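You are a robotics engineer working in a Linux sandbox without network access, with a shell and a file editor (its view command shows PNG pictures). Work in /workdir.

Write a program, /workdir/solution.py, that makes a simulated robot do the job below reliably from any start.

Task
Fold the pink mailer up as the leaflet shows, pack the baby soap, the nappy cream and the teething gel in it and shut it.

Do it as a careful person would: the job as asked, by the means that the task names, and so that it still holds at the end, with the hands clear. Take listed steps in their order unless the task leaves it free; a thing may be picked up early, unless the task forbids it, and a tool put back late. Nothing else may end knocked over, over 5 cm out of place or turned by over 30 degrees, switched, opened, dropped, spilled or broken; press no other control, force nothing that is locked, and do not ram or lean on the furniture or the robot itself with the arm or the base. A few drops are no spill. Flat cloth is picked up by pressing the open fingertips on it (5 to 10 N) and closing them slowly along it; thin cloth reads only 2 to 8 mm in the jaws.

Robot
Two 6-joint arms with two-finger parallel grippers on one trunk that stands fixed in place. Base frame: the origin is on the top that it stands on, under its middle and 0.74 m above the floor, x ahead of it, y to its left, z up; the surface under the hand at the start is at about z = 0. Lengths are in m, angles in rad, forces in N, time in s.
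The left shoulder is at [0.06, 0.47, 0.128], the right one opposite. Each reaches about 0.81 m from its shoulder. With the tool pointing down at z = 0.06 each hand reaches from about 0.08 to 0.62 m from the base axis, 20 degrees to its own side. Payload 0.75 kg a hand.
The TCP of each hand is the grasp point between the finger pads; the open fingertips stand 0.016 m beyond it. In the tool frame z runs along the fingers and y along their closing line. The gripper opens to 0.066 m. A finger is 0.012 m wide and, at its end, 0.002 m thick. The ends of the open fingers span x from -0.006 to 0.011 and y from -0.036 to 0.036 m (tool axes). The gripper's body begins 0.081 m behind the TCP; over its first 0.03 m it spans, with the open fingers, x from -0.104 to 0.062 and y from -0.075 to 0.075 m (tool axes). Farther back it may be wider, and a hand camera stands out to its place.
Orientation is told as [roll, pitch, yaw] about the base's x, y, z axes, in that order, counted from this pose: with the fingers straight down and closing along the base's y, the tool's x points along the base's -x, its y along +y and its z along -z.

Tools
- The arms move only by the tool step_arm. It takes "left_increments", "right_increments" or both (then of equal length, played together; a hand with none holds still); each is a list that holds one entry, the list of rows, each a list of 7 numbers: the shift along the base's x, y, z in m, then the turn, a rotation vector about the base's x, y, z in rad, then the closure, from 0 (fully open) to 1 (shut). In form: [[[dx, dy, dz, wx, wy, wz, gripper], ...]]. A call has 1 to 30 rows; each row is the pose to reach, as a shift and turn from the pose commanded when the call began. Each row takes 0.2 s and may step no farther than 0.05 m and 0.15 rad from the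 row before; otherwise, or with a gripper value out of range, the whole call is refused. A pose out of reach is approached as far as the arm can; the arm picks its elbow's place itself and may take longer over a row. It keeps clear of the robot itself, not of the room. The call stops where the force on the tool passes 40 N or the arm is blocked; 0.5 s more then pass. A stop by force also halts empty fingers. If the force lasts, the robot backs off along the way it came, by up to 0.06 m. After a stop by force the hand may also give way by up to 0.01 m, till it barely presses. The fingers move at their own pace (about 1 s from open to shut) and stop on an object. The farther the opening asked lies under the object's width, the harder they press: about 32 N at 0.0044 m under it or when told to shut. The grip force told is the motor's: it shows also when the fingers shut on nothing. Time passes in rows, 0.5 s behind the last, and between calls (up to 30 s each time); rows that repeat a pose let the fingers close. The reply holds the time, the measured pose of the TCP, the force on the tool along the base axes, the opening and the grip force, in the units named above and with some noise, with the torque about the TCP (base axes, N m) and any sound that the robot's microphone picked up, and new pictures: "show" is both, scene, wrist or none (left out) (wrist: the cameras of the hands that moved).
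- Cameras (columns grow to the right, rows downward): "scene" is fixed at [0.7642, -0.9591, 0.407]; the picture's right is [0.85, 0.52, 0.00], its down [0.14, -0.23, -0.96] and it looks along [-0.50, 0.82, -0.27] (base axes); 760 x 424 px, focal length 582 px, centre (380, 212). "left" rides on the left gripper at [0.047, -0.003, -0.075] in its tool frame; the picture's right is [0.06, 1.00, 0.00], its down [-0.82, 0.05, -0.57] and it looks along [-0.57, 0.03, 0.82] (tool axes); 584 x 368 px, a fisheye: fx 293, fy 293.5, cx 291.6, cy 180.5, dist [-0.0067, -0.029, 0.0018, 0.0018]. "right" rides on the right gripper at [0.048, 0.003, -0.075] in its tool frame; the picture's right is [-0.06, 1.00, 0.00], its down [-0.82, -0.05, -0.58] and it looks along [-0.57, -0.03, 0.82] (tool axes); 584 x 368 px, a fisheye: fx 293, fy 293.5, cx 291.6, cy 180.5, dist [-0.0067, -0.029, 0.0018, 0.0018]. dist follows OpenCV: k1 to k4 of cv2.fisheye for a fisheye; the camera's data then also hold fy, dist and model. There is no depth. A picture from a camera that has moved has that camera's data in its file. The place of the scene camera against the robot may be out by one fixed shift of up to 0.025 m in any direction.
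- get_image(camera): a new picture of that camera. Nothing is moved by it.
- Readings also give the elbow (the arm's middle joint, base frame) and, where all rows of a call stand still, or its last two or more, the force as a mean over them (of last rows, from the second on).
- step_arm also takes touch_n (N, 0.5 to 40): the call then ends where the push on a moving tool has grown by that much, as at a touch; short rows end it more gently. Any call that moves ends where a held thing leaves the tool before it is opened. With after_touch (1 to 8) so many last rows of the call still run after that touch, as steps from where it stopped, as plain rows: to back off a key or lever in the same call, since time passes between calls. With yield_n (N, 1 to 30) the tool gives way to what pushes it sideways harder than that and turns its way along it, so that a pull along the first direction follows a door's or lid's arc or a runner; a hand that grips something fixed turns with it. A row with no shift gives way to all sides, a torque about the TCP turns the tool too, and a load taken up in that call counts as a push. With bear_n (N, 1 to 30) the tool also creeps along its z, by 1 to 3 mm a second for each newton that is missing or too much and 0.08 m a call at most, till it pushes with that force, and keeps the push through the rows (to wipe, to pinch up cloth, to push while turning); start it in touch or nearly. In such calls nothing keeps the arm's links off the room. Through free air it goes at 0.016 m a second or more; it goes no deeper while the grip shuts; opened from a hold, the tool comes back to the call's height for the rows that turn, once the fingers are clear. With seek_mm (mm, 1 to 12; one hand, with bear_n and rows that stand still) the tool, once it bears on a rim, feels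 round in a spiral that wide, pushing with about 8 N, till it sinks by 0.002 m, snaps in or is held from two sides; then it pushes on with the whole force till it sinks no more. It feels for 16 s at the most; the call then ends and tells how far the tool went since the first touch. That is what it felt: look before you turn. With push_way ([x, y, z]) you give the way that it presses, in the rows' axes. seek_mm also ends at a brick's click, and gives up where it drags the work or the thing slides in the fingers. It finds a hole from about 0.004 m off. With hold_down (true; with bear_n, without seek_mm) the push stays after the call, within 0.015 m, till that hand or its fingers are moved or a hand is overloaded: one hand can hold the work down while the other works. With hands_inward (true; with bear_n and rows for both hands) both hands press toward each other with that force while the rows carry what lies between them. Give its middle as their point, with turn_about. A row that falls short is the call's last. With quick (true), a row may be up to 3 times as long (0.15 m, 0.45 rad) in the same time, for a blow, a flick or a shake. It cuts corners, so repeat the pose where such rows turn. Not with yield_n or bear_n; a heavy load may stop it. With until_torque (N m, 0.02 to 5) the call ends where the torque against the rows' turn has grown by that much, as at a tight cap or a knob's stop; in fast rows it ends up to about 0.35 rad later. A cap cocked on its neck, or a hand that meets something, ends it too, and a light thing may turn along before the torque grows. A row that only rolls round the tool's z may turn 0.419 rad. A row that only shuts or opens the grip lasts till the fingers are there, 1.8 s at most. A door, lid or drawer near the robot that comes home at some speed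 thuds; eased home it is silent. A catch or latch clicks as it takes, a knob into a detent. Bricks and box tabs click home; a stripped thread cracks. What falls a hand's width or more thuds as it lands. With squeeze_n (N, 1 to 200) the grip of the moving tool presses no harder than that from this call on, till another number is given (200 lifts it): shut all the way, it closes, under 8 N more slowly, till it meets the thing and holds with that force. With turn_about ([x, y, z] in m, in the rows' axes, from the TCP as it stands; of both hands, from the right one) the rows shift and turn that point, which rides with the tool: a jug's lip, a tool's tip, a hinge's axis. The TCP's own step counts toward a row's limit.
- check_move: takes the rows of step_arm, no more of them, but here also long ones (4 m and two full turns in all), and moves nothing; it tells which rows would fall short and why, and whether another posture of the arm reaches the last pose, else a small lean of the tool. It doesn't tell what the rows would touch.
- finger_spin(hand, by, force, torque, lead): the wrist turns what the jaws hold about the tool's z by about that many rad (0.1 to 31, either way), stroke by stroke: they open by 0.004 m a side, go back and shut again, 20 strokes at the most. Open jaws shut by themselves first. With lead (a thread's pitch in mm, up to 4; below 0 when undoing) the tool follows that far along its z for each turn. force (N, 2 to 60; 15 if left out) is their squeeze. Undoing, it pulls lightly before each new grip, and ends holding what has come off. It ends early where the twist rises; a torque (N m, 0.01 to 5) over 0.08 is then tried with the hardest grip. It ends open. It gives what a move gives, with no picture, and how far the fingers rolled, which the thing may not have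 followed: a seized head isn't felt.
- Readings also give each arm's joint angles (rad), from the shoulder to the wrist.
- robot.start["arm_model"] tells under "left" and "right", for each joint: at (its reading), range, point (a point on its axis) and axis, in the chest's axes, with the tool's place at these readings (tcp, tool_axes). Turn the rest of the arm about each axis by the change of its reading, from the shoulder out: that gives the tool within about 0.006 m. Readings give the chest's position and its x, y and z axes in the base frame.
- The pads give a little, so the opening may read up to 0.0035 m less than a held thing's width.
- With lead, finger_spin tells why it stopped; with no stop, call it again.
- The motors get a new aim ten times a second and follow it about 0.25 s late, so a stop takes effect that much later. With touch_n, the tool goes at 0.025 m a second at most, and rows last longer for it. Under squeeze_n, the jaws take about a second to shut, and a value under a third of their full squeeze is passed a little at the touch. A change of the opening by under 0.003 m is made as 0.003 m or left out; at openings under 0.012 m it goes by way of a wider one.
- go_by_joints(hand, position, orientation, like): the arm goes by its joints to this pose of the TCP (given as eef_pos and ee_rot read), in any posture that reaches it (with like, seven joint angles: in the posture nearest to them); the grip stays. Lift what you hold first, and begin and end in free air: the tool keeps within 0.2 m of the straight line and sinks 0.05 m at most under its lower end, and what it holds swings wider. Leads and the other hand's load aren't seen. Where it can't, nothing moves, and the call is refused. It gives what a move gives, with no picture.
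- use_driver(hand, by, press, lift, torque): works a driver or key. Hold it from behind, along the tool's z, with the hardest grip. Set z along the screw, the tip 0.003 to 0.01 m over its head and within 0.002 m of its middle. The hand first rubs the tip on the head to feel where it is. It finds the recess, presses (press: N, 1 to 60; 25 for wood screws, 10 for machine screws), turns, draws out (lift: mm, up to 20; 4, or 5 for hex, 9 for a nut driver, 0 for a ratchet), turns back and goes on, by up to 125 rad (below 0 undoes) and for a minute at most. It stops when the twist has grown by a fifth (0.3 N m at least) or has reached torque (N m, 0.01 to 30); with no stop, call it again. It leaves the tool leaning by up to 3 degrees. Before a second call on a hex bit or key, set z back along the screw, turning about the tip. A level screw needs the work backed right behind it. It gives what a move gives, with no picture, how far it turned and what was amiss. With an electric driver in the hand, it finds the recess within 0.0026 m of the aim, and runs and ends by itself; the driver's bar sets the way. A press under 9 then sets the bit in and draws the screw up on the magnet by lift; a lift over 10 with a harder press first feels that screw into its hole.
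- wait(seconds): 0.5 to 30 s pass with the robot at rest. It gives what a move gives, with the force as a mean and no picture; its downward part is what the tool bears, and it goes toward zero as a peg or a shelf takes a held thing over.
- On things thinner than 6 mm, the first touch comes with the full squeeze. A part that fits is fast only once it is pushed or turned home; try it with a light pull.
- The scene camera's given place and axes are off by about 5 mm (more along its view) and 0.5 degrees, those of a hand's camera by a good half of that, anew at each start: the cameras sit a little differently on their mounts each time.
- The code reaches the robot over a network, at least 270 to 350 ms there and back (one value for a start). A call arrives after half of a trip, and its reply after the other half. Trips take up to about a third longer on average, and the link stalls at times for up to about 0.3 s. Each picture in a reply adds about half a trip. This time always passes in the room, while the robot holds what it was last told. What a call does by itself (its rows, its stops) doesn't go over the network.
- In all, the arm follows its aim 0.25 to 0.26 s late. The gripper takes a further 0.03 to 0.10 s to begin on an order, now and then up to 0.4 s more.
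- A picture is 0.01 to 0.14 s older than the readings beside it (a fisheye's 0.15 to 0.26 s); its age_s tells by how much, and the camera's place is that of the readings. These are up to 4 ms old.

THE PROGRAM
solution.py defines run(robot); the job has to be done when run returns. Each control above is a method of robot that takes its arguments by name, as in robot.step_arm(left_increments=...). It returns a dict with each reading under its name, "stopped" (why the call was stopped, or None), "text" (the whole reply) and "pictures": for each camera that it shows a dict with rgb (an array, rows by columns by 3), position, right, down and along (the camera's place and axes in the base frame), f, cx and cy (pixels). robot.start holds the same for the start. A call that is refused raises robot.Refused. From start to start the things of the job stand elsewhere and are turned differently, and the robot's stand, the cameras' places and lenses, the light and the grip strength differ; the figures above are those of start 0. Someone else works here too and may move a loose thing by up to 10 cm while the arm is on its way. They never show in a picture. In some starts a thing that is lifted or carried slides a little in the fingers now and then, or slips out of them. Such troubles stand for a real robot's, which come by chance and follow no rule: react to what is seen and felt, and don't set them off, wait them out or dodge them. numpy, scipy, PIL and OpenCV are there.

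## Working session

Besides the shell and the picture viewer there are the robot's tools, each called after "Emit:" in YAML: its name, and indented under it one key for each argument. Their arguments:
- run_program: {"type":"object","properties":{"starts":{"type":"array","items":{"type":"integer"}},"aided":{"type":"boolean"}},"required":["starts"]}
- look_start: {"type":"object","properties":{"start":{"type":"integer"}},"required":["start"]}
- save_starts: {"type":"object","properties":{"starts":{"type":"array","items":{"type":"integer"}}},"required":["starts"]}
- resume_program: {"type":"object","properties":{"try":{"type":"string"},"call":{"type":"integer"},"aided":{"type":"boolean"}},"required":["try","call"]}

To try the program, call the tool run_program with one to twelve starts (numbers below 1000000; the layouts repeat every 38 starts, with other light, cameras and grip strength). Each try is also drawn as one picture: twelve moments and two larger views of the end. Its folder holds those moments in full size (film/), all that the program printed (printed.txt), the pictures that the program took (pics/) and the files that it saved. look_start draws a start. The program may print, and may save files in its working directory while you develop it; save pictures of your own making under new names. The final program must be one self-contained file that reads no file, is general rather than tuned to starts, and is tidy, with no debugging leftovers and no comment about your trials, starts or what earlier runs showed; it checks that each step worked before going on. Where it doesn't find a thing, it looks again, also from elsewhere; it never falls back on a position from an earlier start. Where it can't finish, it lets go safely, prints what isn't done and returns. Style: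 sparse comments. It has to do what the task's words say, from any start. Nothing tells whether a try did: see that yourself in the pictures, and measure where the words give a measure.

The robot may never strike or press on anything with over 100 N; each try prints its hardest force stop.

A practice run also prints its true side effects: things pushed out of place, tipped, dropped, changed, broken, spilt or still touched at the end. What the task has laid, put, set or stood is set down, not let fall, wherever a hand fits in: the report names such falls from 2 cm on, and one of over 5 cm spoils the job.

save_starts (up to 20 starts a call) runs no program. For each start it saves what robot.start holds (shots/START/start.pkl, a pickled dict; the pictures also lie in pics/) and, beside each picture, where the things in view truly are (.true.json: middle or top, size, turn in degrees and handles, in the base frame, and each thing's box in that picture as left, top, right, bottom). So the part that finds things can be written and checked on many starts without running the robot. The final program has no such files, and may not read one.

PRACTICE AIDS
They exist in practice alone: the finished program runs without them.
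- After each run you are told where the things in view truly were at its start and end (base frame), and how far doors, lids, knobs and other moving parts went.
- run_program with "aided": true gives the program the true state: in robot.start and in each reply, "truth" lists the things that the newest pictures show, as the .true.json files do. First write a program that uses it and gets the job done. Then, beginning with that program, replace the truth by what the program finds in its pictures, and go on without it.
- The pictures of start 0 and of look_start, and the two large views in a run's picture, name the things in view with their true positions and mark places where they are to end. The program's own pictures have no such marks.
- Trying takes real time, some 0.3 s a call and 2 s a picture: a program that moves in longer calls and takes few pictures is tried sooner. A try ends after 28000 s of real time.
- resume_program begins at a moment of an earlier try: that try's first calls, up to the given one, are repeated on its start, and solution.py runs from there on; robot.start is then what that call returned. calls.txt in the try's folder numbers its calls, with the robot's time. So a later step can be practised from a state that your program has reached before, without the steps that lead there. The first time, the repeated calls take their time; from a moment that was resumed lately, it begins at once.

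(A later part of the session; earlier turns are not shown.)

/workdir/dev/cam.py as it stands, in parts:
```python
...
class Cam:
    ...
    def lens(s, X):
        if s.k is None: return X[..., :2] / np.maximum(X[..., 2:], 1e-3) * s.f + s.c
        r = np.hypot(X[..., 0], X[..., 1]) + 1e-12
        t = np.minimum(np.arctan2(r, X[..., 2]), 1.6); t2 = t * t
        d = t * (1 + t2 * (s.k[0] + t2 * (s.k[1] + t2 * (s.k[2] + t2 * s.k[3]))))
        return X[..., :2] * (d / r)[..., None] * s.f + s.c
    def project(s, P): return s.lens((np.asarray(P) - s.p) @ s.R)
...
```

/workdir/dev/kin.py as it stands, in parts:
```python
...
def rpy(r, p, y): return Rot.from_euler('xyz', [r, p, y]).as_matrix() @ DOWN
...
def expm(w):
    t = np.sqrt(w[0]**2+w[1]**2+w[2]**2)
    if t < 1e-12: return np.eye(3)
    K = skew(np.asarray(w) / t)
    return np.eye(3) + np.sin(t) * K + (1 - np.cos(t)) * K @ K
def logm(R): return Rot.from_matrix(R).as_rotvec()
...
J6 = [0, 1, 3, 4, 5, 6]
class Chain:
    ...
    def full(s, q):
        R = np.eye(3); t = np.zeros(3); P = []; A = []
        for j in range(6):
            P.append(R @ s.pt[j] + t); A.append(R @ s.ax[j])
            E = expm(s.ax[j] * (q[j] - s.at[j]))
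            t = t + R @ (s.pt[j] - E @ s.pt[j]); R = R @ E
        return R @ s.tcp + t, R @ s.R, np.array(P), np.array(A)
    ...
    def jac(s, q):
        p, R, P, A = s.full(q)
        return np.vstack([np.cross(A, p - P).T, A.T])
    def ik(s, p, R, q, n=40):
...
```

View /tmp/a.png

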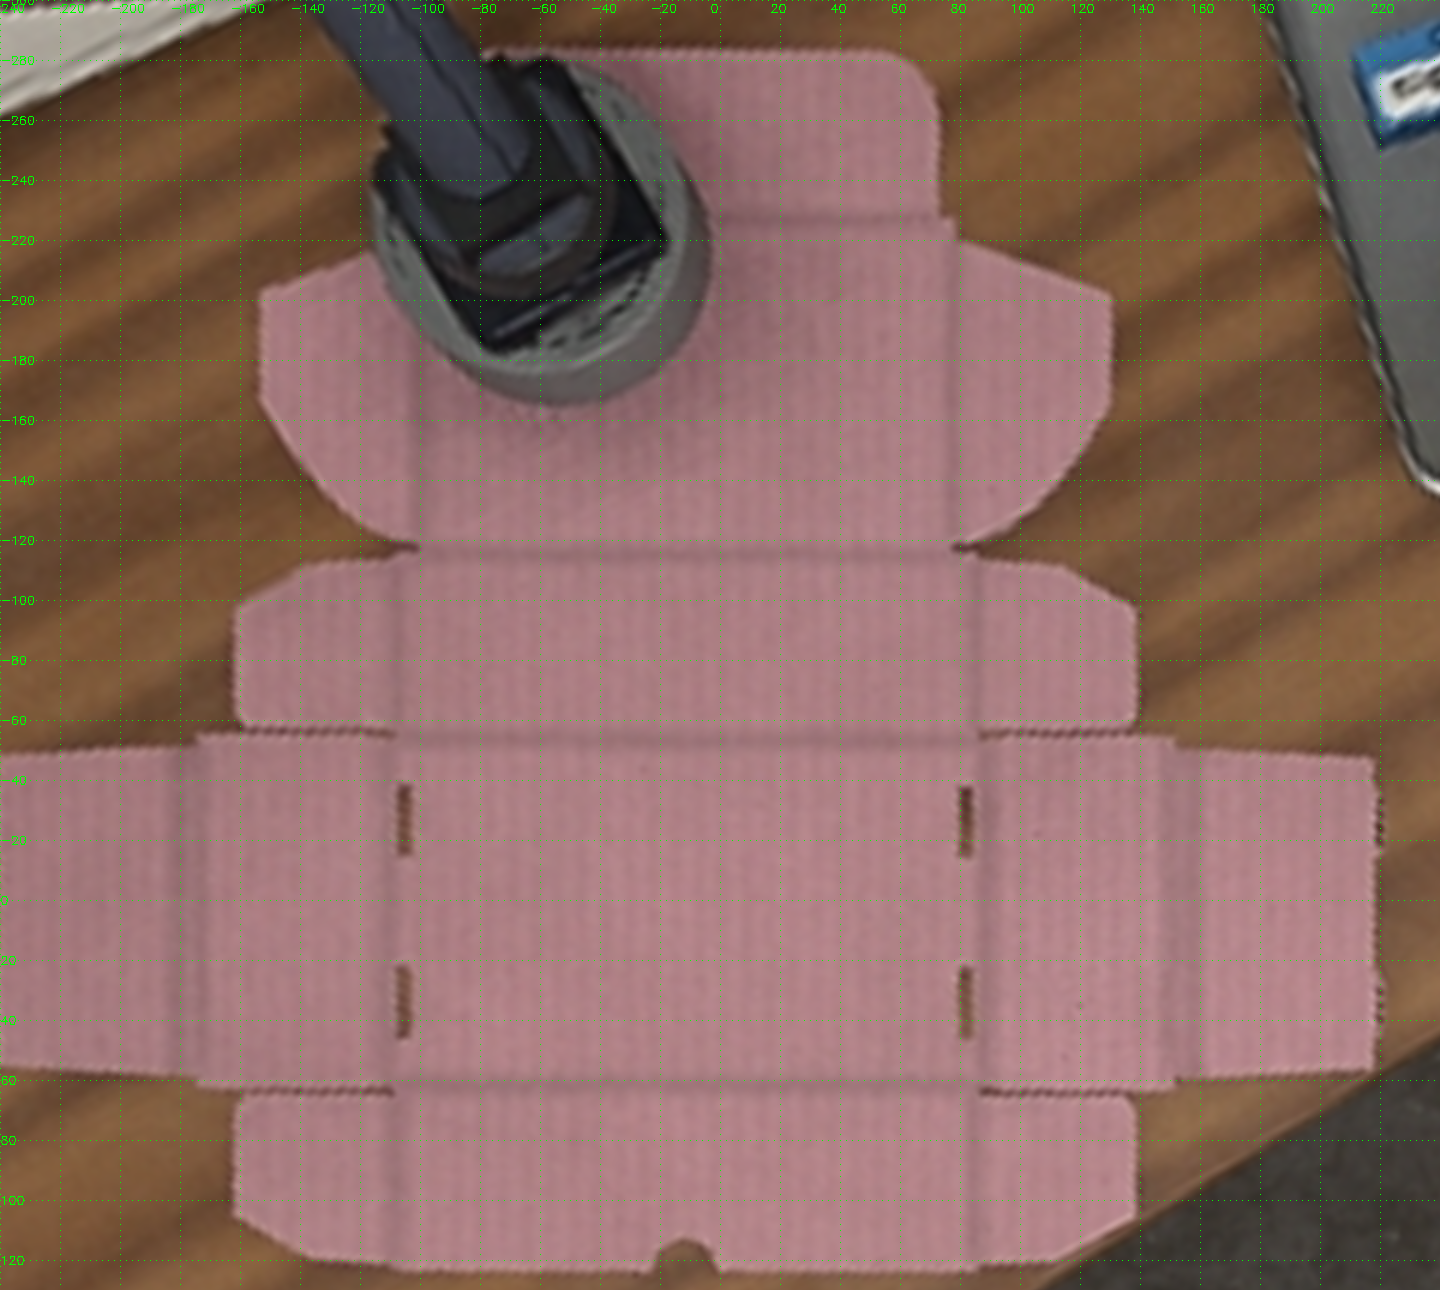

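```bash
cd /workdir && cat > dev/flat.py <<'EOF'
import sys,pickle,json
sys.path.insert(0,'/workdir/dev')
from cam import *
from scipy.ndimage import map_coordinates
HALF=[(106,0),(107,4.5),(109.3,8),(113,10.4),(117,11),(117,95),(116,95),(114,121),(99,145),(63,145),(59.5,141),(59.3,98),None,(58,100),(58,159.3),(54,159.3),(54,166),(51,224),(-51,224),(-54,166),(-54,159.3),(-58,159.3),(-58,100),None,
(-59.3,98),(-59.5,141),(-63,145),(-99,145),(-114,121),(-116,95),None,(-120,88),(-126,104),(-135,116),(-150,128),(-167,138),(-202,138),(-219,88),(-227,88),(-227,83),(-263,83),(-270,81.6),(-276,77.7),(-280,72),(-281,65),(-281,0)]
def outline(step=3.0):
    P=[];N=[]
    def seg(a,b):
        a=np.array(a,float);b=np.array(b,float);L=np.linalg.norm(b-a);n=max(1,int(L/step));t=(b-a)/L
        for i in range(n):
            p=a+(b-a)*(i+.5)/n
            if abs(p[0])<61 and abs(p[0])>57 and p[1]<147: continue
            for sg in (1,-1):
                P.append([p[0],sg*p[1],3]);N.append([t[1],-sg*t[0],0])
    for a,b in zip(HALF,HALF[1:]):
        if a and b: seg(a,b)
    for x0,x1 in ((18,41),(-41,-18)):
        seg((x1,89.4),(x0,89.4));seg((x0,89.4),(x0,93.6));seg((x0,93.6),(x1,93.6));seg((x1,93.6),(x1,89.4))
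    return np.array(P)/1000,np.array(N)
def pinkness(rgb):
    f=cv2.GaussianBlur(rgb.astype(np.float32),(0,0),0.7)+4
    L=np.log(f); a=L[...,0]-L[...,1]; b=L[...,2]-L[...,1]; v=f.mean(-1)
    m=(a>0.12)&(b>-0.06)&(b<0.3)&(v>90)&(a+b>0.2)
    a0,b0=np.median(a[m]),np.median(b[m])
    s=np.clip(1-np.hypot((a-a0)/0.25,(b-b0)/0.3),0,1)*np.clip((v-35)/40,0,1)
    return s,v
def fit(cam,pose,spans=(40,30,20,12,8,5,4,4)):
    s,v=pinkness(cam.rgb)
    dark=cv2.morphologyEx((v<65).astype(np.uint8),cv2.MORPH_OPEN,np.ones((7,7),np.uint8))
    dark=cv2.dilate(dark,np.ones((9,9),np.uint8))
    blue=cv2.GaussianBlur(cam.rgb[...,2].astype(np.float32),(0,0),0.6)
    P,N=outline();Rz=expm([0,0,pose[2]]);P=P@Rz.T+[pose[0],pose[1],0];N=N@Rz.T
    for sp in spans:
        uv=cam.project(P);T=cam.project(P+np.cross(N,[0,0,1])*1e-4)-uv;n=np.c_[T[:,1],-T[:,0]];n/=np.linalg.norm(n,axis=1,keepdims=True)+1e-12
        n*=np.sign(((cam.project(P+N*1e-4)-uv)*n).sum(1))[:,None]
        k=np.arange(-sp-1,sp+1.01,0.5);S=uv[:,None]+n[:,None]*k[None,:,None]
        g=lambda im,cv=0:map_coordinates(im,[S[...,1],S[...,0]],order=1,cval=cv)
        pr=g(s if sp>5 else blue/150);bad=g(dark.astype(np.float32),1)>0
        d=pr[:,:-4]-pr[:,4:];d[bad[:,:-4]|bad[:,4:]]=0
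        j=d.argmax(1);i=np.arange(len(j));ok=(d[i,j]>0.15)&(j>0)&(j<d.shape[1]-1)
        j=np.clip(j,1,d.shape[1]-2)
        off=k[j+2]+0.25*(d[i,j-1]-d[i,j+1])/np.minimum(d[i,j-1]-2*d[i,j]+d[i,j+1],-1e-6)
        tgt=(uv+n*off[:,None])[ok];n=n[ok];Q=P[ok]
        for it in range(6):
            def r(x): return ((cam.lens((Q-cam.p-x[:3])@(expm(x[3:])@cam.R))-tgt)*n).sum(1)
            r0=r(np.zeros(6));J=np.array([(r(e*1e-6)-r0)/1e-6 for e in np.eye(6)]).T
            w=1/(1+(r0/(sp/8))**2)
            H=J.T@(J*w[:,None]);x=-np.linalg.solve(H+np.diag([1e3]*3+[30]*3)*sp*sp/16,J.T@(w*r0))
            cam.p=cam.p+x[:3];cam.R=expm(x[3:])@cam.R
    return (np.abs(r0)<1).sum(),np.median(np.abs(r0)),H,P
if __name__=='__main__':
    from rect1 import rect
    PS=np.load('dev/poses0.npy');out=[];ims=[]
    for run,k in (('runs/004_start11',11),('runs/004_start13',13)):
        st,log=pickle.load(open(run+'/log.pkl','rb'))
        for i,(h,p,R,o) in enumerate(log):
            if not o.get('pictures'): continue
            cam=Cam(o['pictures'][h]);p0,R0=cam.p,cam.R
            n,e,H,P=fit(cam,PS[k])
            out.append((k,i,h,n,e,H,cam.p,cam.R))
            print(k,i,h,n,round(e,2),((cam.p-p0)*1000).round(1),np.degrees(logm(cam.R@R0.T)).round(1))
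    pickle.dump(out,open('dev/fit1.pkl','wb'))
EOF
python3 dev/flat.py | awk 'NR%2==0'
```

```text
11 11 right 258 0.18 [-4.2  4.1 -3.5] [ 0.4 -2.7  1.1]
11 13 right 257 0.29 [-6.9  6.9 -5.3] [-1.6 -2.6  0.8]
11 23 right 255 0.27 [-6.4  5.4 -3.7] [-1.9 -1.9  1.3]
11 25 right 306 0.35 [-5.   5.2 -1.4] [ 0.1 -3.   1.3]
11 35 right 158 0.41 [-6.1  6.5 -4.8] [-1.2 -2.7  0.9]
11 37 right 258 0.27 [-5.7  6.1 -2. ] [ 0.2 -2.4  1.8]
11 47 right 196 0.27 [-6.9  5.9 -1.3] [ 0.7 -2.7  1.3]
11 49 right 257 0.22 [-4.4  3.  -0.5] [-0.7 -2.9  1.1]
11 59 right 233 0.32 [-7.   6.5 -4.5] [-1.2 -2.2 -0.2]
11 61 right 277 0.32 [-3.5  7.4  0.9] [-0.2 -2.3  2. ]
11 71 right 212 0.33 [-6.3  4.  -3.1] [-1.1 -2.3  1.4]
11 73 right 226 0.32 [-5.   8.  -5.4] [-0.7 -2.8  0.1]
11 85 left 158 0.19 [ 5.5  8.9 -7.7] [0.3 3.6 1.8]
11 87 left 152 0.26 [ 5.8  8.1 -6.2] [0.3 3.2 3.2]
11 97 left 242 0.24 [ 2.9  4.9 -2.3] [-2.1  3.5  1.2]
11 99 left 257 0.27 [2.4 4.2 1.5] [-2.3  2.8  1.8]
11 109 left 167 0.16 [ 6.   5.7 -1.4] [-0.7  3.5  2.7]
11 111 left 155 0.13 [ 6.4  5.8 -2.3] [-0.7  3.7  2. ]
11 121 left 386 0.28 [-0.9  4.2 -6. ] [-0.1  3.6  1.7]
11 123 left 148 0.21 [2.7 3.3 4.3] [-1.7  2.8  3. ]
11 133 left 230 0.3 [ 2.9  5.3 -2.3] [-1.   3.4  1.4]
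11 135 left 174 0.27 [ 4.7  6.6 -6.5] [0.2 3.3 2.9]
11 145 left 267 0.3 [3.  1.6 2.2] [-3.2  2.3  2.3]
11 147 left 291 0.28 [ 4.8  4.1 -0.7] [-2.6  3.5  1.5]
13 11 right 273 0.2 [  5.5 -10.3  -0.8] [-1.7  4.7  1.5]
13 13 right 275 0.27 [  7.1 -10.8   5.4] [3.7 4.6 1.9]
13 23 right 274 0.22 [  8.2 -10.3   1.1] [2.5 4.6 2.6]
13 25 right 282 0.3 [ 5.1 -6.2  4.5] [3.8 2.2 1.3]
13 35 right 200 0.18 [  9.  -12.3  -4.4] [-2.4  1.8 -0.3]
13 37 right 230 0.33 [  7.5 -10.5  -3.4] [-0.2  2.6  1.5]
13 47 right 236 0.32 [  5.8 -12.1   0. ] [0.3 4.  3.1]
13 49 right 259 0.25 [  9.4 -12.8  -4.2] [-2.9  2.2 -0.7]
13 59 right 262 0.23 [ 7.9 -8.4 -0.5] [3.5 3.8 2.5]
13 61 right 165 0.25 [ 3.7 -8.3 -3. ] [-1.5  1.6 -0.6]
13 71 right 266 0.26 [ 4.  -9.  -1.3] [-0.8  3.7  1.4]
13 73 right 220 0.25 [ 7.1 -2.2  1.9] [1.9 0.9 0.4]
13 85 left 147 0.22 [ 2.3  3.4 -3.7] [ 1.8 -1.2 -1.9]
13 87 left 154 0.25 [ 2.8  5.2 -1.7] [ 1.9 -1.  -2. ]
13 97 left 223 0.26 [ 1.7  2.7 -3.6] [ 0.9 -0.9 -2. ]
13 99 left 228 0.24 [ 0.4  2.8 -3.8] [ 0.9 -1.1 -2.2]
13 109 left 251 0.27 [ 0.7  3.7 -3.9] [ 1.  -1.3 -2.2]
13 111 left 161 0.43 [ 3.8  3.7 -1.8] [ 1.  -1.2 -2.4]
13 121 left 242 0.27 [ 4.1 -1.2 -1. ] [ 0.6 -0.4 -1.9]
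13 123 left 116 0.24 [ 2.9 -0.1 -1.9] [ 0.2 -0.1 -1.9]
13 133 left 257 0.22 [ 3.6  3.  -1.6] [ 0.4 -1.2 -2.2]
13 135 left 243 0.31 [ 1.5  2.7 -3.2] [ 1.3 -1.6 -2.1]
13 145 left 179 0.3 [ 1.6  2.9 -2.9] [ 1.2 -0.9 -2.1]
13 147 left 204 0.23 [0.  0.6 0. ] [ 1.2 -1.7 -1.7]
```

```bash
cd /workdir && cat > dev/an2.py <<'EOF'
import sys,pickle
sys.path.insert(0,'dev')
from flat import *
from scipy.optimize import least_squares
np.set_printoptions(precision=1,suppress=True,linewidth=200)
F=pickle.load(open('dev/fit1.pkl','rb'))
PS=np.load('dev/poses0.npy')
S=5
X,Y=np.meshgrid(np.arange(-290*S,125*S)/S/1000,np.arange(0,235*S)/S/1000,indexing='ij')
acc=np.zeros(X.shape+(3,));wa=np.zeros(X.shape)
for run,k in (('runs/004_start11',11),('runs/004_start13',13)):
    st,log=pickle.load(open(run+'/log.pkl','rb'))
    for hand in ('right','left'):
        ch=Chain(st,hand);D=[]
        for kk,i,h,n,e,H,cp,cR in F:
            if kk!=k or h!=hand: continue
            o=log[i][3];cam=Cam(o['pictures'][h])
            p=np.array(o[h+'_eef_pos']);R=rpy(*o[h+'_ee_rot'])
            q,_=ch.ik(p,R,np.array(o[h+'_joint angles'])[J6])
            qprev=np.array(log[i-1][3][h+'_joint angles'])[J6]
            D.append((q,R.T@(cam.p-p),R.T@cam.R,cp,cR,H,np.sign(q-qprev)))
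            cam.p,cam.R=cp,cR
            v=cam.rgb.mean(-1);dark=cv2.dilate(cv2.morphologyEx((v<65).astype(np.uint8),cv2.MORPH_OPEN,np.ones((7,7),np.uint8)),np.ones((9,9),np.uint8))
            for sg in (1,-1):
                pose=PS[k];c,s=np.cos(pose[2]),np.sin(pose[2])
                W=np.stack([pose[0]+c*X-s*Y*sg,pose[1]+s*X+c*Y*sg,X*0+0.003],-1)[::S,::S]
                uv=cam.project(W).astype(np.float32);d=W-cp;w=(d[...,2]**2/(d**2).sum(-1)**1.5)**4
                I,Jx=np.meshgrid(np.arange(X.shape[0],dtype=np.float32)/S,np.arange(X.shape[1],dtype=np.float32)/S,indexing='ij')
                uv=cv2.remap(uv,Jx,I,1,borderMode=cv2.BORDER_REPLICATE);w=cv2.remap(w,Jx,I,1)
                w*=cv2.remap(1-dark,uv[...,0],uv[...,1],0)
                acc+=cv2.remap(cam.rgb,uv[...,0],uv[...,1],1)*w[...,None];wa+=w
        def res(x,mode,raw=False):
            r=[]
            for q,mp,mR,cp,cR,H,sg in D:
                p,R,P,A=ch.full(q)
                com=p-R[:,2]*0.1
                tq=np.einsum('ij,ij->i',np.cross(com-P,[0,0,-1]),A)
                dq=x[:6].copy()
                if mode>=1: dq+=x[12:18]*tq
                if mode>=2: dq+=x[18:24]*np.tanh(tq/0.005)
                if mode>=3: dq+=x[24:30]*sg
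                p,R=ch.fk(q+dq)
                e=np.r_[p+R@(mp+x[6:9])-cp,logm(R@expm(x[9:12])@mR@cR.T)]
                r.append(e*1000 if raw else np.linalg.cholesky(np.linalg.inv(np.linalg.inv(H)*4+np.diag([1e-7]*3+[1e-6]*3))).T@e)
            return np.array(r) if raw else np.r_[np.ravel(r),x*5]
        for mode in range(4):
            o=least_squares(res,np.zeros(30),args=(mode,))
            print(k,hand,mode,round(o.cost),res(o.x,mode,True).std(0),*(o.x.reshape(5,6)[:mode+2]*1000))
im=(acc/np.maximum(wa,1e-9)[...,None]).astype(np.uint8)[...,::-1].copy()
for a,b in zip(HALF,HALF[1:]):
    if a and b: cv2.line(im,(int(a[1]*S),int((a[0]+290)*S)),(int(b[1]*S),int((b[0]+290)*S)),(0,255,0))
for x0,x1 in ((18,41),(-41,-18)): cv2.rectangle(im,(int(89.4*S),(x0+290)*S),(int(93.6*S),(x1+290)*S),(0,255,0))
cv2.imwrite('/tmp/a.png',im.transpose(1,0,2))
EOF
python3 dev/an2.py
```

```text
11 right 0 99 [1.1 0.8 0.7 3.1 3.3 2.4] [  23.1    6.5   -7.7  -45.9  -10.4 -237.5] [ -1.4  14.6   0.5   4.7   1.3 254.3]
11 right 1 78 [1.2 0.7 0.6 2.7 3.5 2.4] [ 23.4  16.1  -8.9 -46.9 -10.2 -36.8] [ 1.3  4.9 -0.1  4.1  0.3 54.4] [  0.  -15.   -4.6 -54.9  -9.3   0.4]
11 right 2 78 [1.2 0.7 0.6 2.7 3.5 2.4] [ 23.4   8.1  -4.3 -47.  -10.2 -44. ] [ 1.2  5.2 -0.1  4.   0.4 61.5] [  0.  -15.4  -5.4 -58.3   9.    0.2] [-0.   8.1 -4.3  0.2 -0.5 43.3]
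11 right 3 71 [1.1 0.7 0.6 2.6 3.6 2.3] [ 23.3   9.2  -2.8 -46.9 -10.  -20.9] [ 1.5  4.  -0.3  4.2 -0.  38.3] [ -0.  -18.6 -18.5 -67.5  -7.7   0.2] [-0.   9.2 -2.8 -0.1 -0.3 35. ] [-0.4  0.1 -0.4 -0.8 -0.8  0.3]
11 left 0 189 [1.6 1.2 1.2 4.4 4.4 2.6] [-29.7  -1.2  12.6  74.   -5.2 -48.9] [  0.9   1.8   1.4   4.2  -2.5 -29.4]
11 left 1 151 [1.5 1.2 0.9 4.7 4.2 2.6] [-29.8 -14.5   4.5  73.8  -6.4  43.8] [ 0.8  5.8  2.1  3.6 -1.7 63.2] [-0.  20.4 40.4 42.9  0.6  0.8]
11 left 2 150 [1.5 1.2 1.  4.7 4.2 2.6] [-29.8  -7.1   2.6  73.7  -6.5  38. ] [ 0.8  5.5  2.1  3.7 -1.6 57.3] [  0.   20.   37.6  64.2 -21.3   0.2] [ 0.  -7.1  2.6 -0.8  0.7 42. ]
11 left 3 142 [1.5 1.2 0.9 4.5 4.2 2.4] [-29.8  -6.6   3.1  73.5  -6.8  63.1] [ 0.8  6.6  2.1  3.5 -1.6 82.1] [  0.   17.1  37.1  43.  -29.4   0.4] [-0.  -6.6  3.1 -0.6  0.7 70.4] [ 0.4  0.1 -0.4 -0.1 -0.2  1.3]
13 right 0 173 [1.5 1.6 0.8 4.6 4.4 3.9] [-38.3   1.    2.   63.9  37.4  22.5] [   1.4   -5.9    2.7   -5.    -0.7 -107.6]
13 right 1 151 [1.5 1.6 0.8 4.9 4.1 3.9] [-38.8  -7.1  -8.   63.5  36.  -43.8] [  1.4  -2.2   2.7  -4.1   0.4 -41.8] [  0.   16.8  41.7 -29.9  -6.3   0.2]
13 right 2 149 [1.5 1.6 0.8 4.9 4.1 3.9] [-38.8  -3.4  -4.   63.4  35.9 -53.4] [  1.4  -1.7   2.7  -4.2   0.5 -32. ] [-0.  16.  42.2 -4.3 32.2  0.1] [ 0.  -3.4 -4.  -1.  -1.  23.4]
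13 right 3 143 [1.5 1.6 0.8 4.8 4.2 3.8] [-38.6  -3.4  -4.8  63.3  35.8 -44. ] [  1.5  -2.3   2.6  -4.4   0.1 -41.1] [ 0.  16.9 47.3 -6.3 48.2  0.4] [ 0.  -3.4 -4.8 -1.  -0.8 75.3] [ 0.  -0.3 -0.4 -0.   0.7  0.8]
13 left 0 97 [1.3 1.1 0.9 3.  4.1 2.4] [ -2.5   7.5  -0.  -10.3   6.2 -26.9] [-1.   0.4 -2.1 -1.9 -3.2 12.3]
13 left 1 82 [1.3 1.  0.8 3.3 4.3 2.4] [ -1.8  12.6 -14.1 -10.9   5.3 -45.8] [-1.1 -0.2 -2.2 -2.3 -3.2 -7.3] [ -0.   -9.2  47.  -33.4  -1.1   0.1]
13 left 2 81 [1.3 1.  0.8 3.3 4.3 2.4] [ -1.8   6.3  -6.7 -11.    5.4 -39.5] [-1.1  0.1 -2.2 -2.1 -3.1 -1.1] [ -0.   -9.2  44.1 -37.9 -19.2   0. ] [ 0.   6.3 -6.7  0.2  0.6  4.4]
13 left 3 78 [1.3 1.  0.8 3.2 4.3 2.5] [ -1.9   6.7  -8.7 -10.6   5.2 -40.6] [-1.1  0.  -2.3 -2.5 -3.4 -2.1] [  0.  -10.1  58.3 -41.2 -40.8   0.2] [-0.   6.7 -8.7  0.1  0.4 40.3] [-0.2  0.1  0.3 -0.1 -0.3  0.6]
```

View /tmp/a.png

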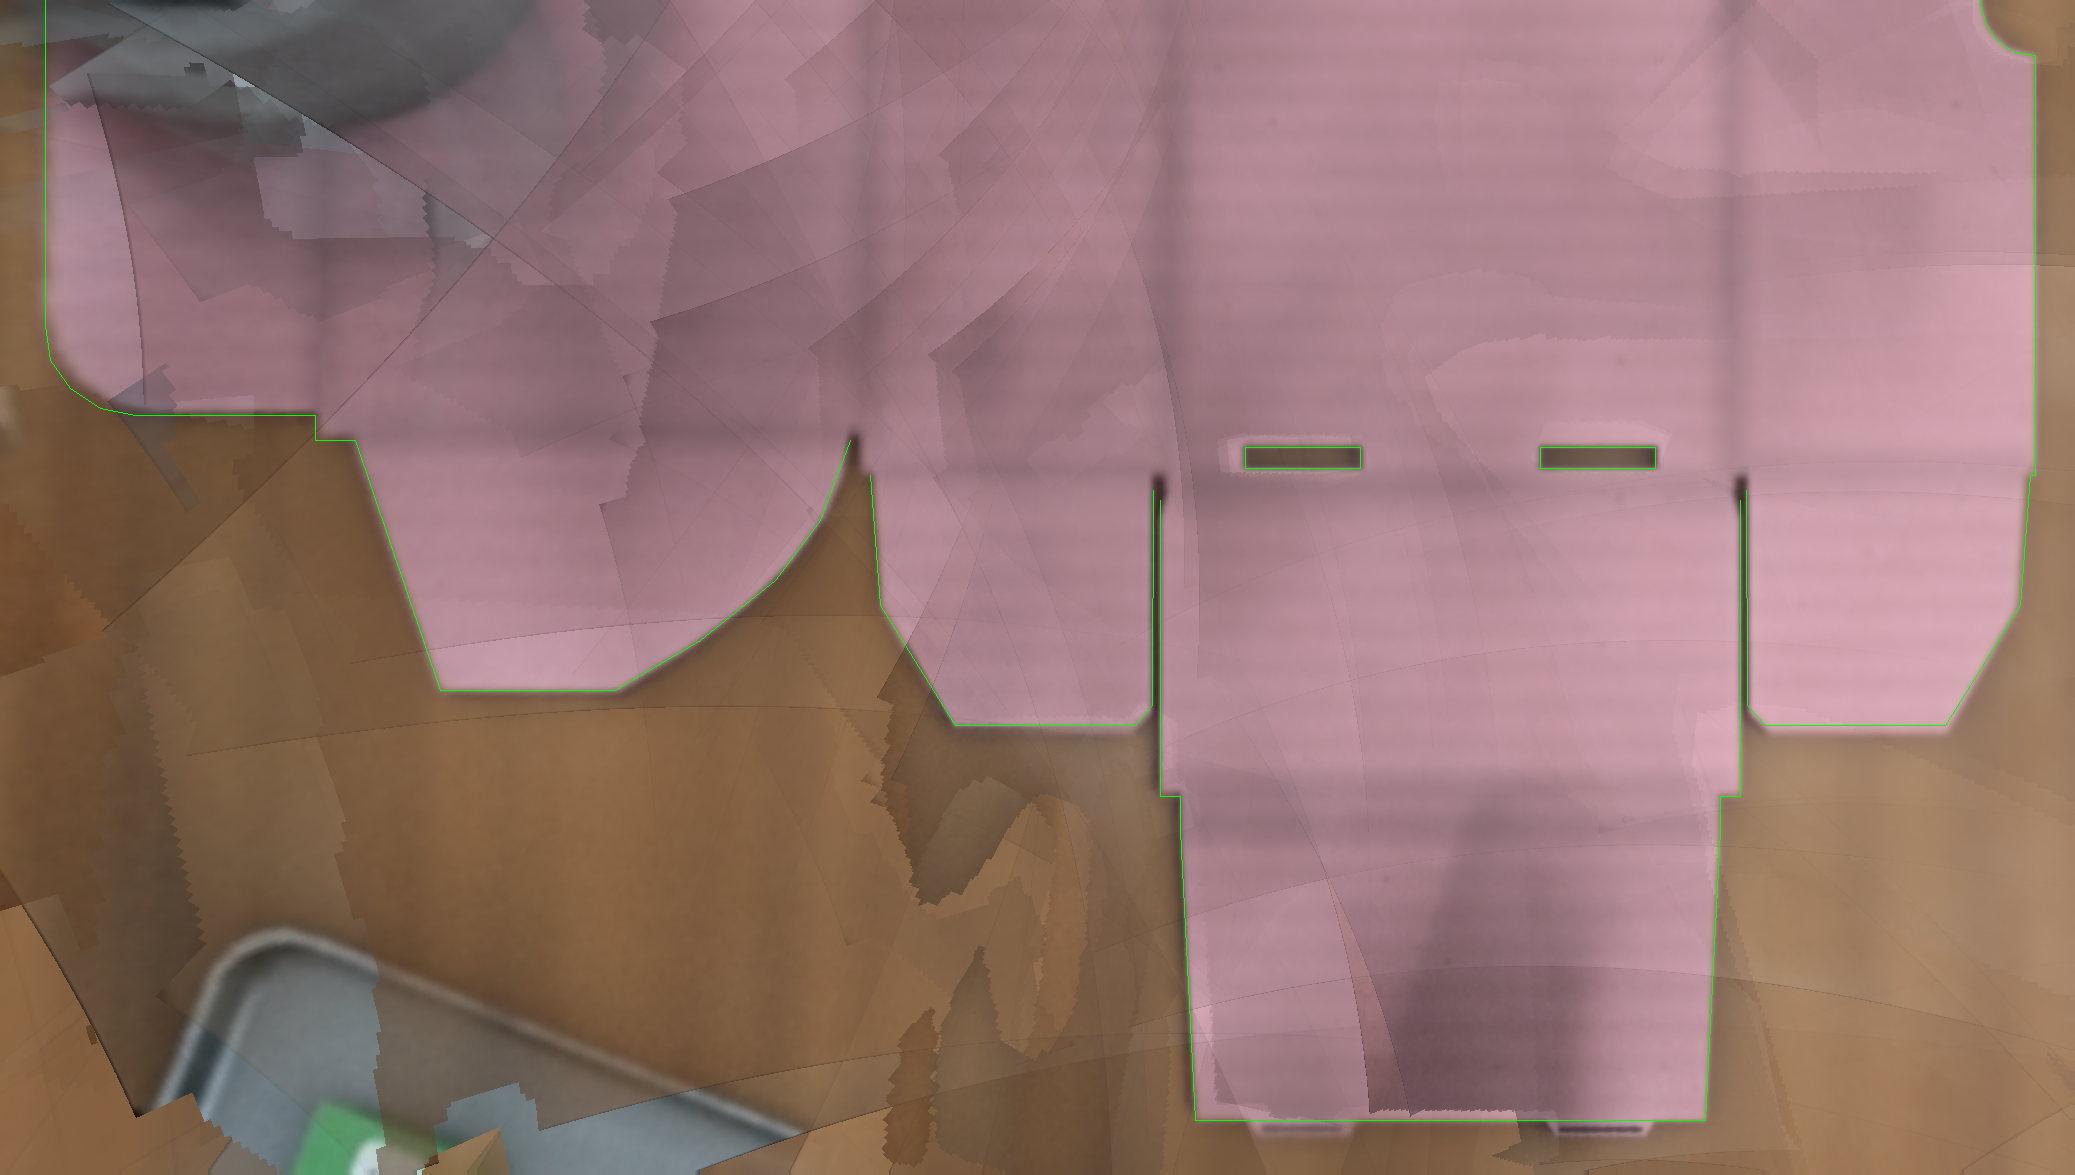

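```bash
cd /workdir && cat > dev/an3.py <<'EOF'
import sys,pickle
sys.path.insert(0,'dev')
from kin import *
from scipy.optimize import least_squares
np.set_printoptions(precision=1,suppress=True,linewidth=200)
def grav(ch,q):
    p,R,P,A=ch.full(q)
    ms=[(1,0.8,P[1]*0.3+P[2]*0.7),(2,0.75,P[3]*0.85+P[2]*0.15),(4,0.75,p-R[:,2]*0.125)]
    t=np.zeros(6)
    for j,m,c in ms:
        t[:j+1]+=np.einsum('ij,ij->i',np.cross(c-P[:j+1],[0,0,-9.81*m]),A[:j+1])
    return t
for run in ('runs/004_start11','runs/004_start13'):
  st,log=pickle.load(open(run+'/log.pkl','rb'))
  for hh in ('right','left'):
    ch=Chain(st,hh); D=[];prev=None
    for h,p,R,o in log:
        if h!=hh: continue
        qr=np.array(o[h+'_joint angles'])[J6]
        qm,_=ch.ik(np.array(o[h+'_eef_pos']),rpy(*o[h+'_ee_rot']),qr)
        qc,_=ch.ik(p,R,qr)
        if prev is None: print('first',(np.array(o[h+'_eef_pos'])-p)*1000,np.array(o[h+'_ee_rot'])*1000)
        elif o.get('pictures'):
            qb,_=ch.ik(p+(prev[0]-p)*0.15,expm(logm(prev[1]@R.T)*0.15)@R,qc)
            D.append((qm-qc,qc-qb,grav(ch,qm),np.linalg.inv(ch.jac(qc)),ch.jac(qm).T@np.r_[o[h+'_contact_force'],o[h+'_torque']]))
        prev=(p,R)
    def res(x):
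        return np.array([e-(Ji@x[:6]+x[6:12]*g-np.tanh(v/0.01)*(x[12:18]+x[18:24]*abs(g))) for e,v,g,Ji,t in D])*1000
    o=least_squares(lambda x:np.r_[res(x).ravel(),x*30],np.zeros(24),loss='soft_l1')
    print(hh,'off',o.x[:6]*1000,'sag',o.x[6:12]*1000,'fr',o.x[12:18]*1000,o.x[18:]*1000,'res',np.median(abs(res(o.x)),0),res(o.x).std(0))
    if hh=='right' and run.endswith('11'):
        for (e,v,g,Ji,t) in D[:14]: print((e-Ji@o.x[:6])*1000,(v*1000).round(),g[1:3],t)
EOF
python3 dev/an3.py
```

```text
first [ 3.5  0.4 -3.9] [ 0. 12.  0.]
right off [ 0.6  0.4  0.2  2.2 -0.6 -0.1] sag [-0.   2.7  3.3 20.  14.   0. ] fr [ 0.   6.8 47.8  0.5  4.9  2.7] [ -0.    1.1 -12.3   9.2 -28.    0. ] res [1.4 2.5 1.8 1.1 1.2 1.6] [1.8 4.7 6.5 3.1 3.7 5.1]
[-1.8  6.2 17.4 -2.6  1.8 -3.3] [  96.  149.  -94.   25. -153.  130.] [5.9 3.3] [-0.   0.2  0.9 -0.1  0.5  0. ]
[-2.4  4.6 18.6  0.9 -2.8  4.2] [  51.    2.  -23.  -81.   98. -120.] [6.1 3.3] [-0.3  0.2  1.  -0.   0.6  0. ]
[-1.3  1.6 26.4 -9.8 -7.8 -1.9] [ -63.   90. -103.  110.   39.   24.] [8.1 3.3] [ 0.   0.3  0.7 -0.3  0.5  0. ]
[-0.7 34.7 -0.9 -2.3 -5.3 -4.1] [  8. -17.  24. -30.  31.  12.] [7.6 3.2] [-0.   0.2 -1.1  0.2 -1.1 -0. ]
[-0.3 29.5 10.5 -3.  -1.5  1.3] [   4.   -9.    4.    0.  -26. -130.] [7.5 3.3] [-0.1  0.3 -0.5  0.1 -0.6  0. ]
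[-1.9 17.9  3.2 -7.9  7.  -7.3] [ -25. -102.  128.   46.  -99.  104.] [3.5 3.2] [ 0.1  0.3 -0.9  0.3 -0.6 -0. ]
[-0.8  0.  18.1 -2.  -3.   6.4] [  3.  46. -49. -20.  32.  -6.] [5.1 3.1] [ 0.3  0.2  1.  -0.1  0.5  0. ]
[ 2.7  5.5 13.2  2.3  2.4  2.1] [  98.   14.  -12. -109.   10.  -68.] [5.7 3.2] [-0.7  0.1  1.  -0.1  0.7  0. ]
[-1.1 23.2  2.3  3.3  3.5 -2.1] [   6.   -5.   58. -132.  -84.  273.] [4.5 2.9] [ 0.   0.3 -0.6  0.  -0.3  0.1]
[ 1.6  4.  19.1 -4.4 -4.6 -3.4] [ -46.   63. -100.   82.  118.   67.] [6.7 3.2] [ 0.2  0.3  1.2 -0.1  0.7  0. ]
[ 2.2 23.3  5.5 -1.   1.   6.9] [  27.  -37.   65.    0. -120. -129.] [5.2 3.4] [ 0.6 -0.1 -0.9  0.1 -0.5 -0.1]
[ 1.8 26.2  1.4 -5.6 -3.9  8.8] [ 21.  -5.  25. -30.  18.  61.] [4.6 3.1] [ 0.5 -0.1 -1.   0.2 -0.7  0. ]
[ -0.1  -8.3  43.7  -3.9 -16.5  -4. ] [ -21.  116. -230.   30.  148.   11.] [7.6 3.5] [ 0.1  0.4  1.4 -0.   1.1 -0. ]
[1.3 2.6 8.1 7.4 0.3 0.9] [ 49.  18.  36. -84. -27.   9.] [7.7 3.3] [ 0.2 -0.5  0.   0.1  0.3  0. ]
first [ 1.1 -0.5 -3.8] [ 9. 18.  0.]
left off [ 0.4 -1.   3.  -8.5 -3.6  1.1] sag [ 0.   3.2  3.2 26.4 18.4  0. ] fr [ 2.5  6.4 -2.9  5.5  3.1  6.7] [ -0.    1.    3.4 -15.9 -15.    0. ] res [2.1 2.  3.5 1.3 3.4 1.7] [2.7 3.9 4.4 2.  4.4 4.2]
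first [ 0.8  0.4 -3.9] [-7. 14.  2.]
right off [-0.2 -0.3  0.  -1.7 -0.1  0.8] sag [ 0.   2.7  2.3 12.3 12.5 -0. ] fr [ 1.2  7.  35.1  3.6  3.8  3. ] [ 0.   0.9 -8.8 -2.7  0.7  0. ] res [1.1 0.7 1.8 1.2 1.7 2.2] [2.1 1.8 3.6 2.7 2.9 3.7]
first [ 1.   0.7 -3.7] [ 4. 14.  0.]
left off [-0.8  1.4 -2.6  5.8  2.6  0.9] sag [ 0.   2.6  0.8  1.6 10.   0. ] fr [ 1.6  1.7 15.1  3.7  5.3  3.5] [  0.    1.7  -2.1  11.1 -10.    0. ] res [1.7 1.6 2.7 1.1 2.2 2.7] [2.6 3.2 5.  2.6 3.8 4. ]
```

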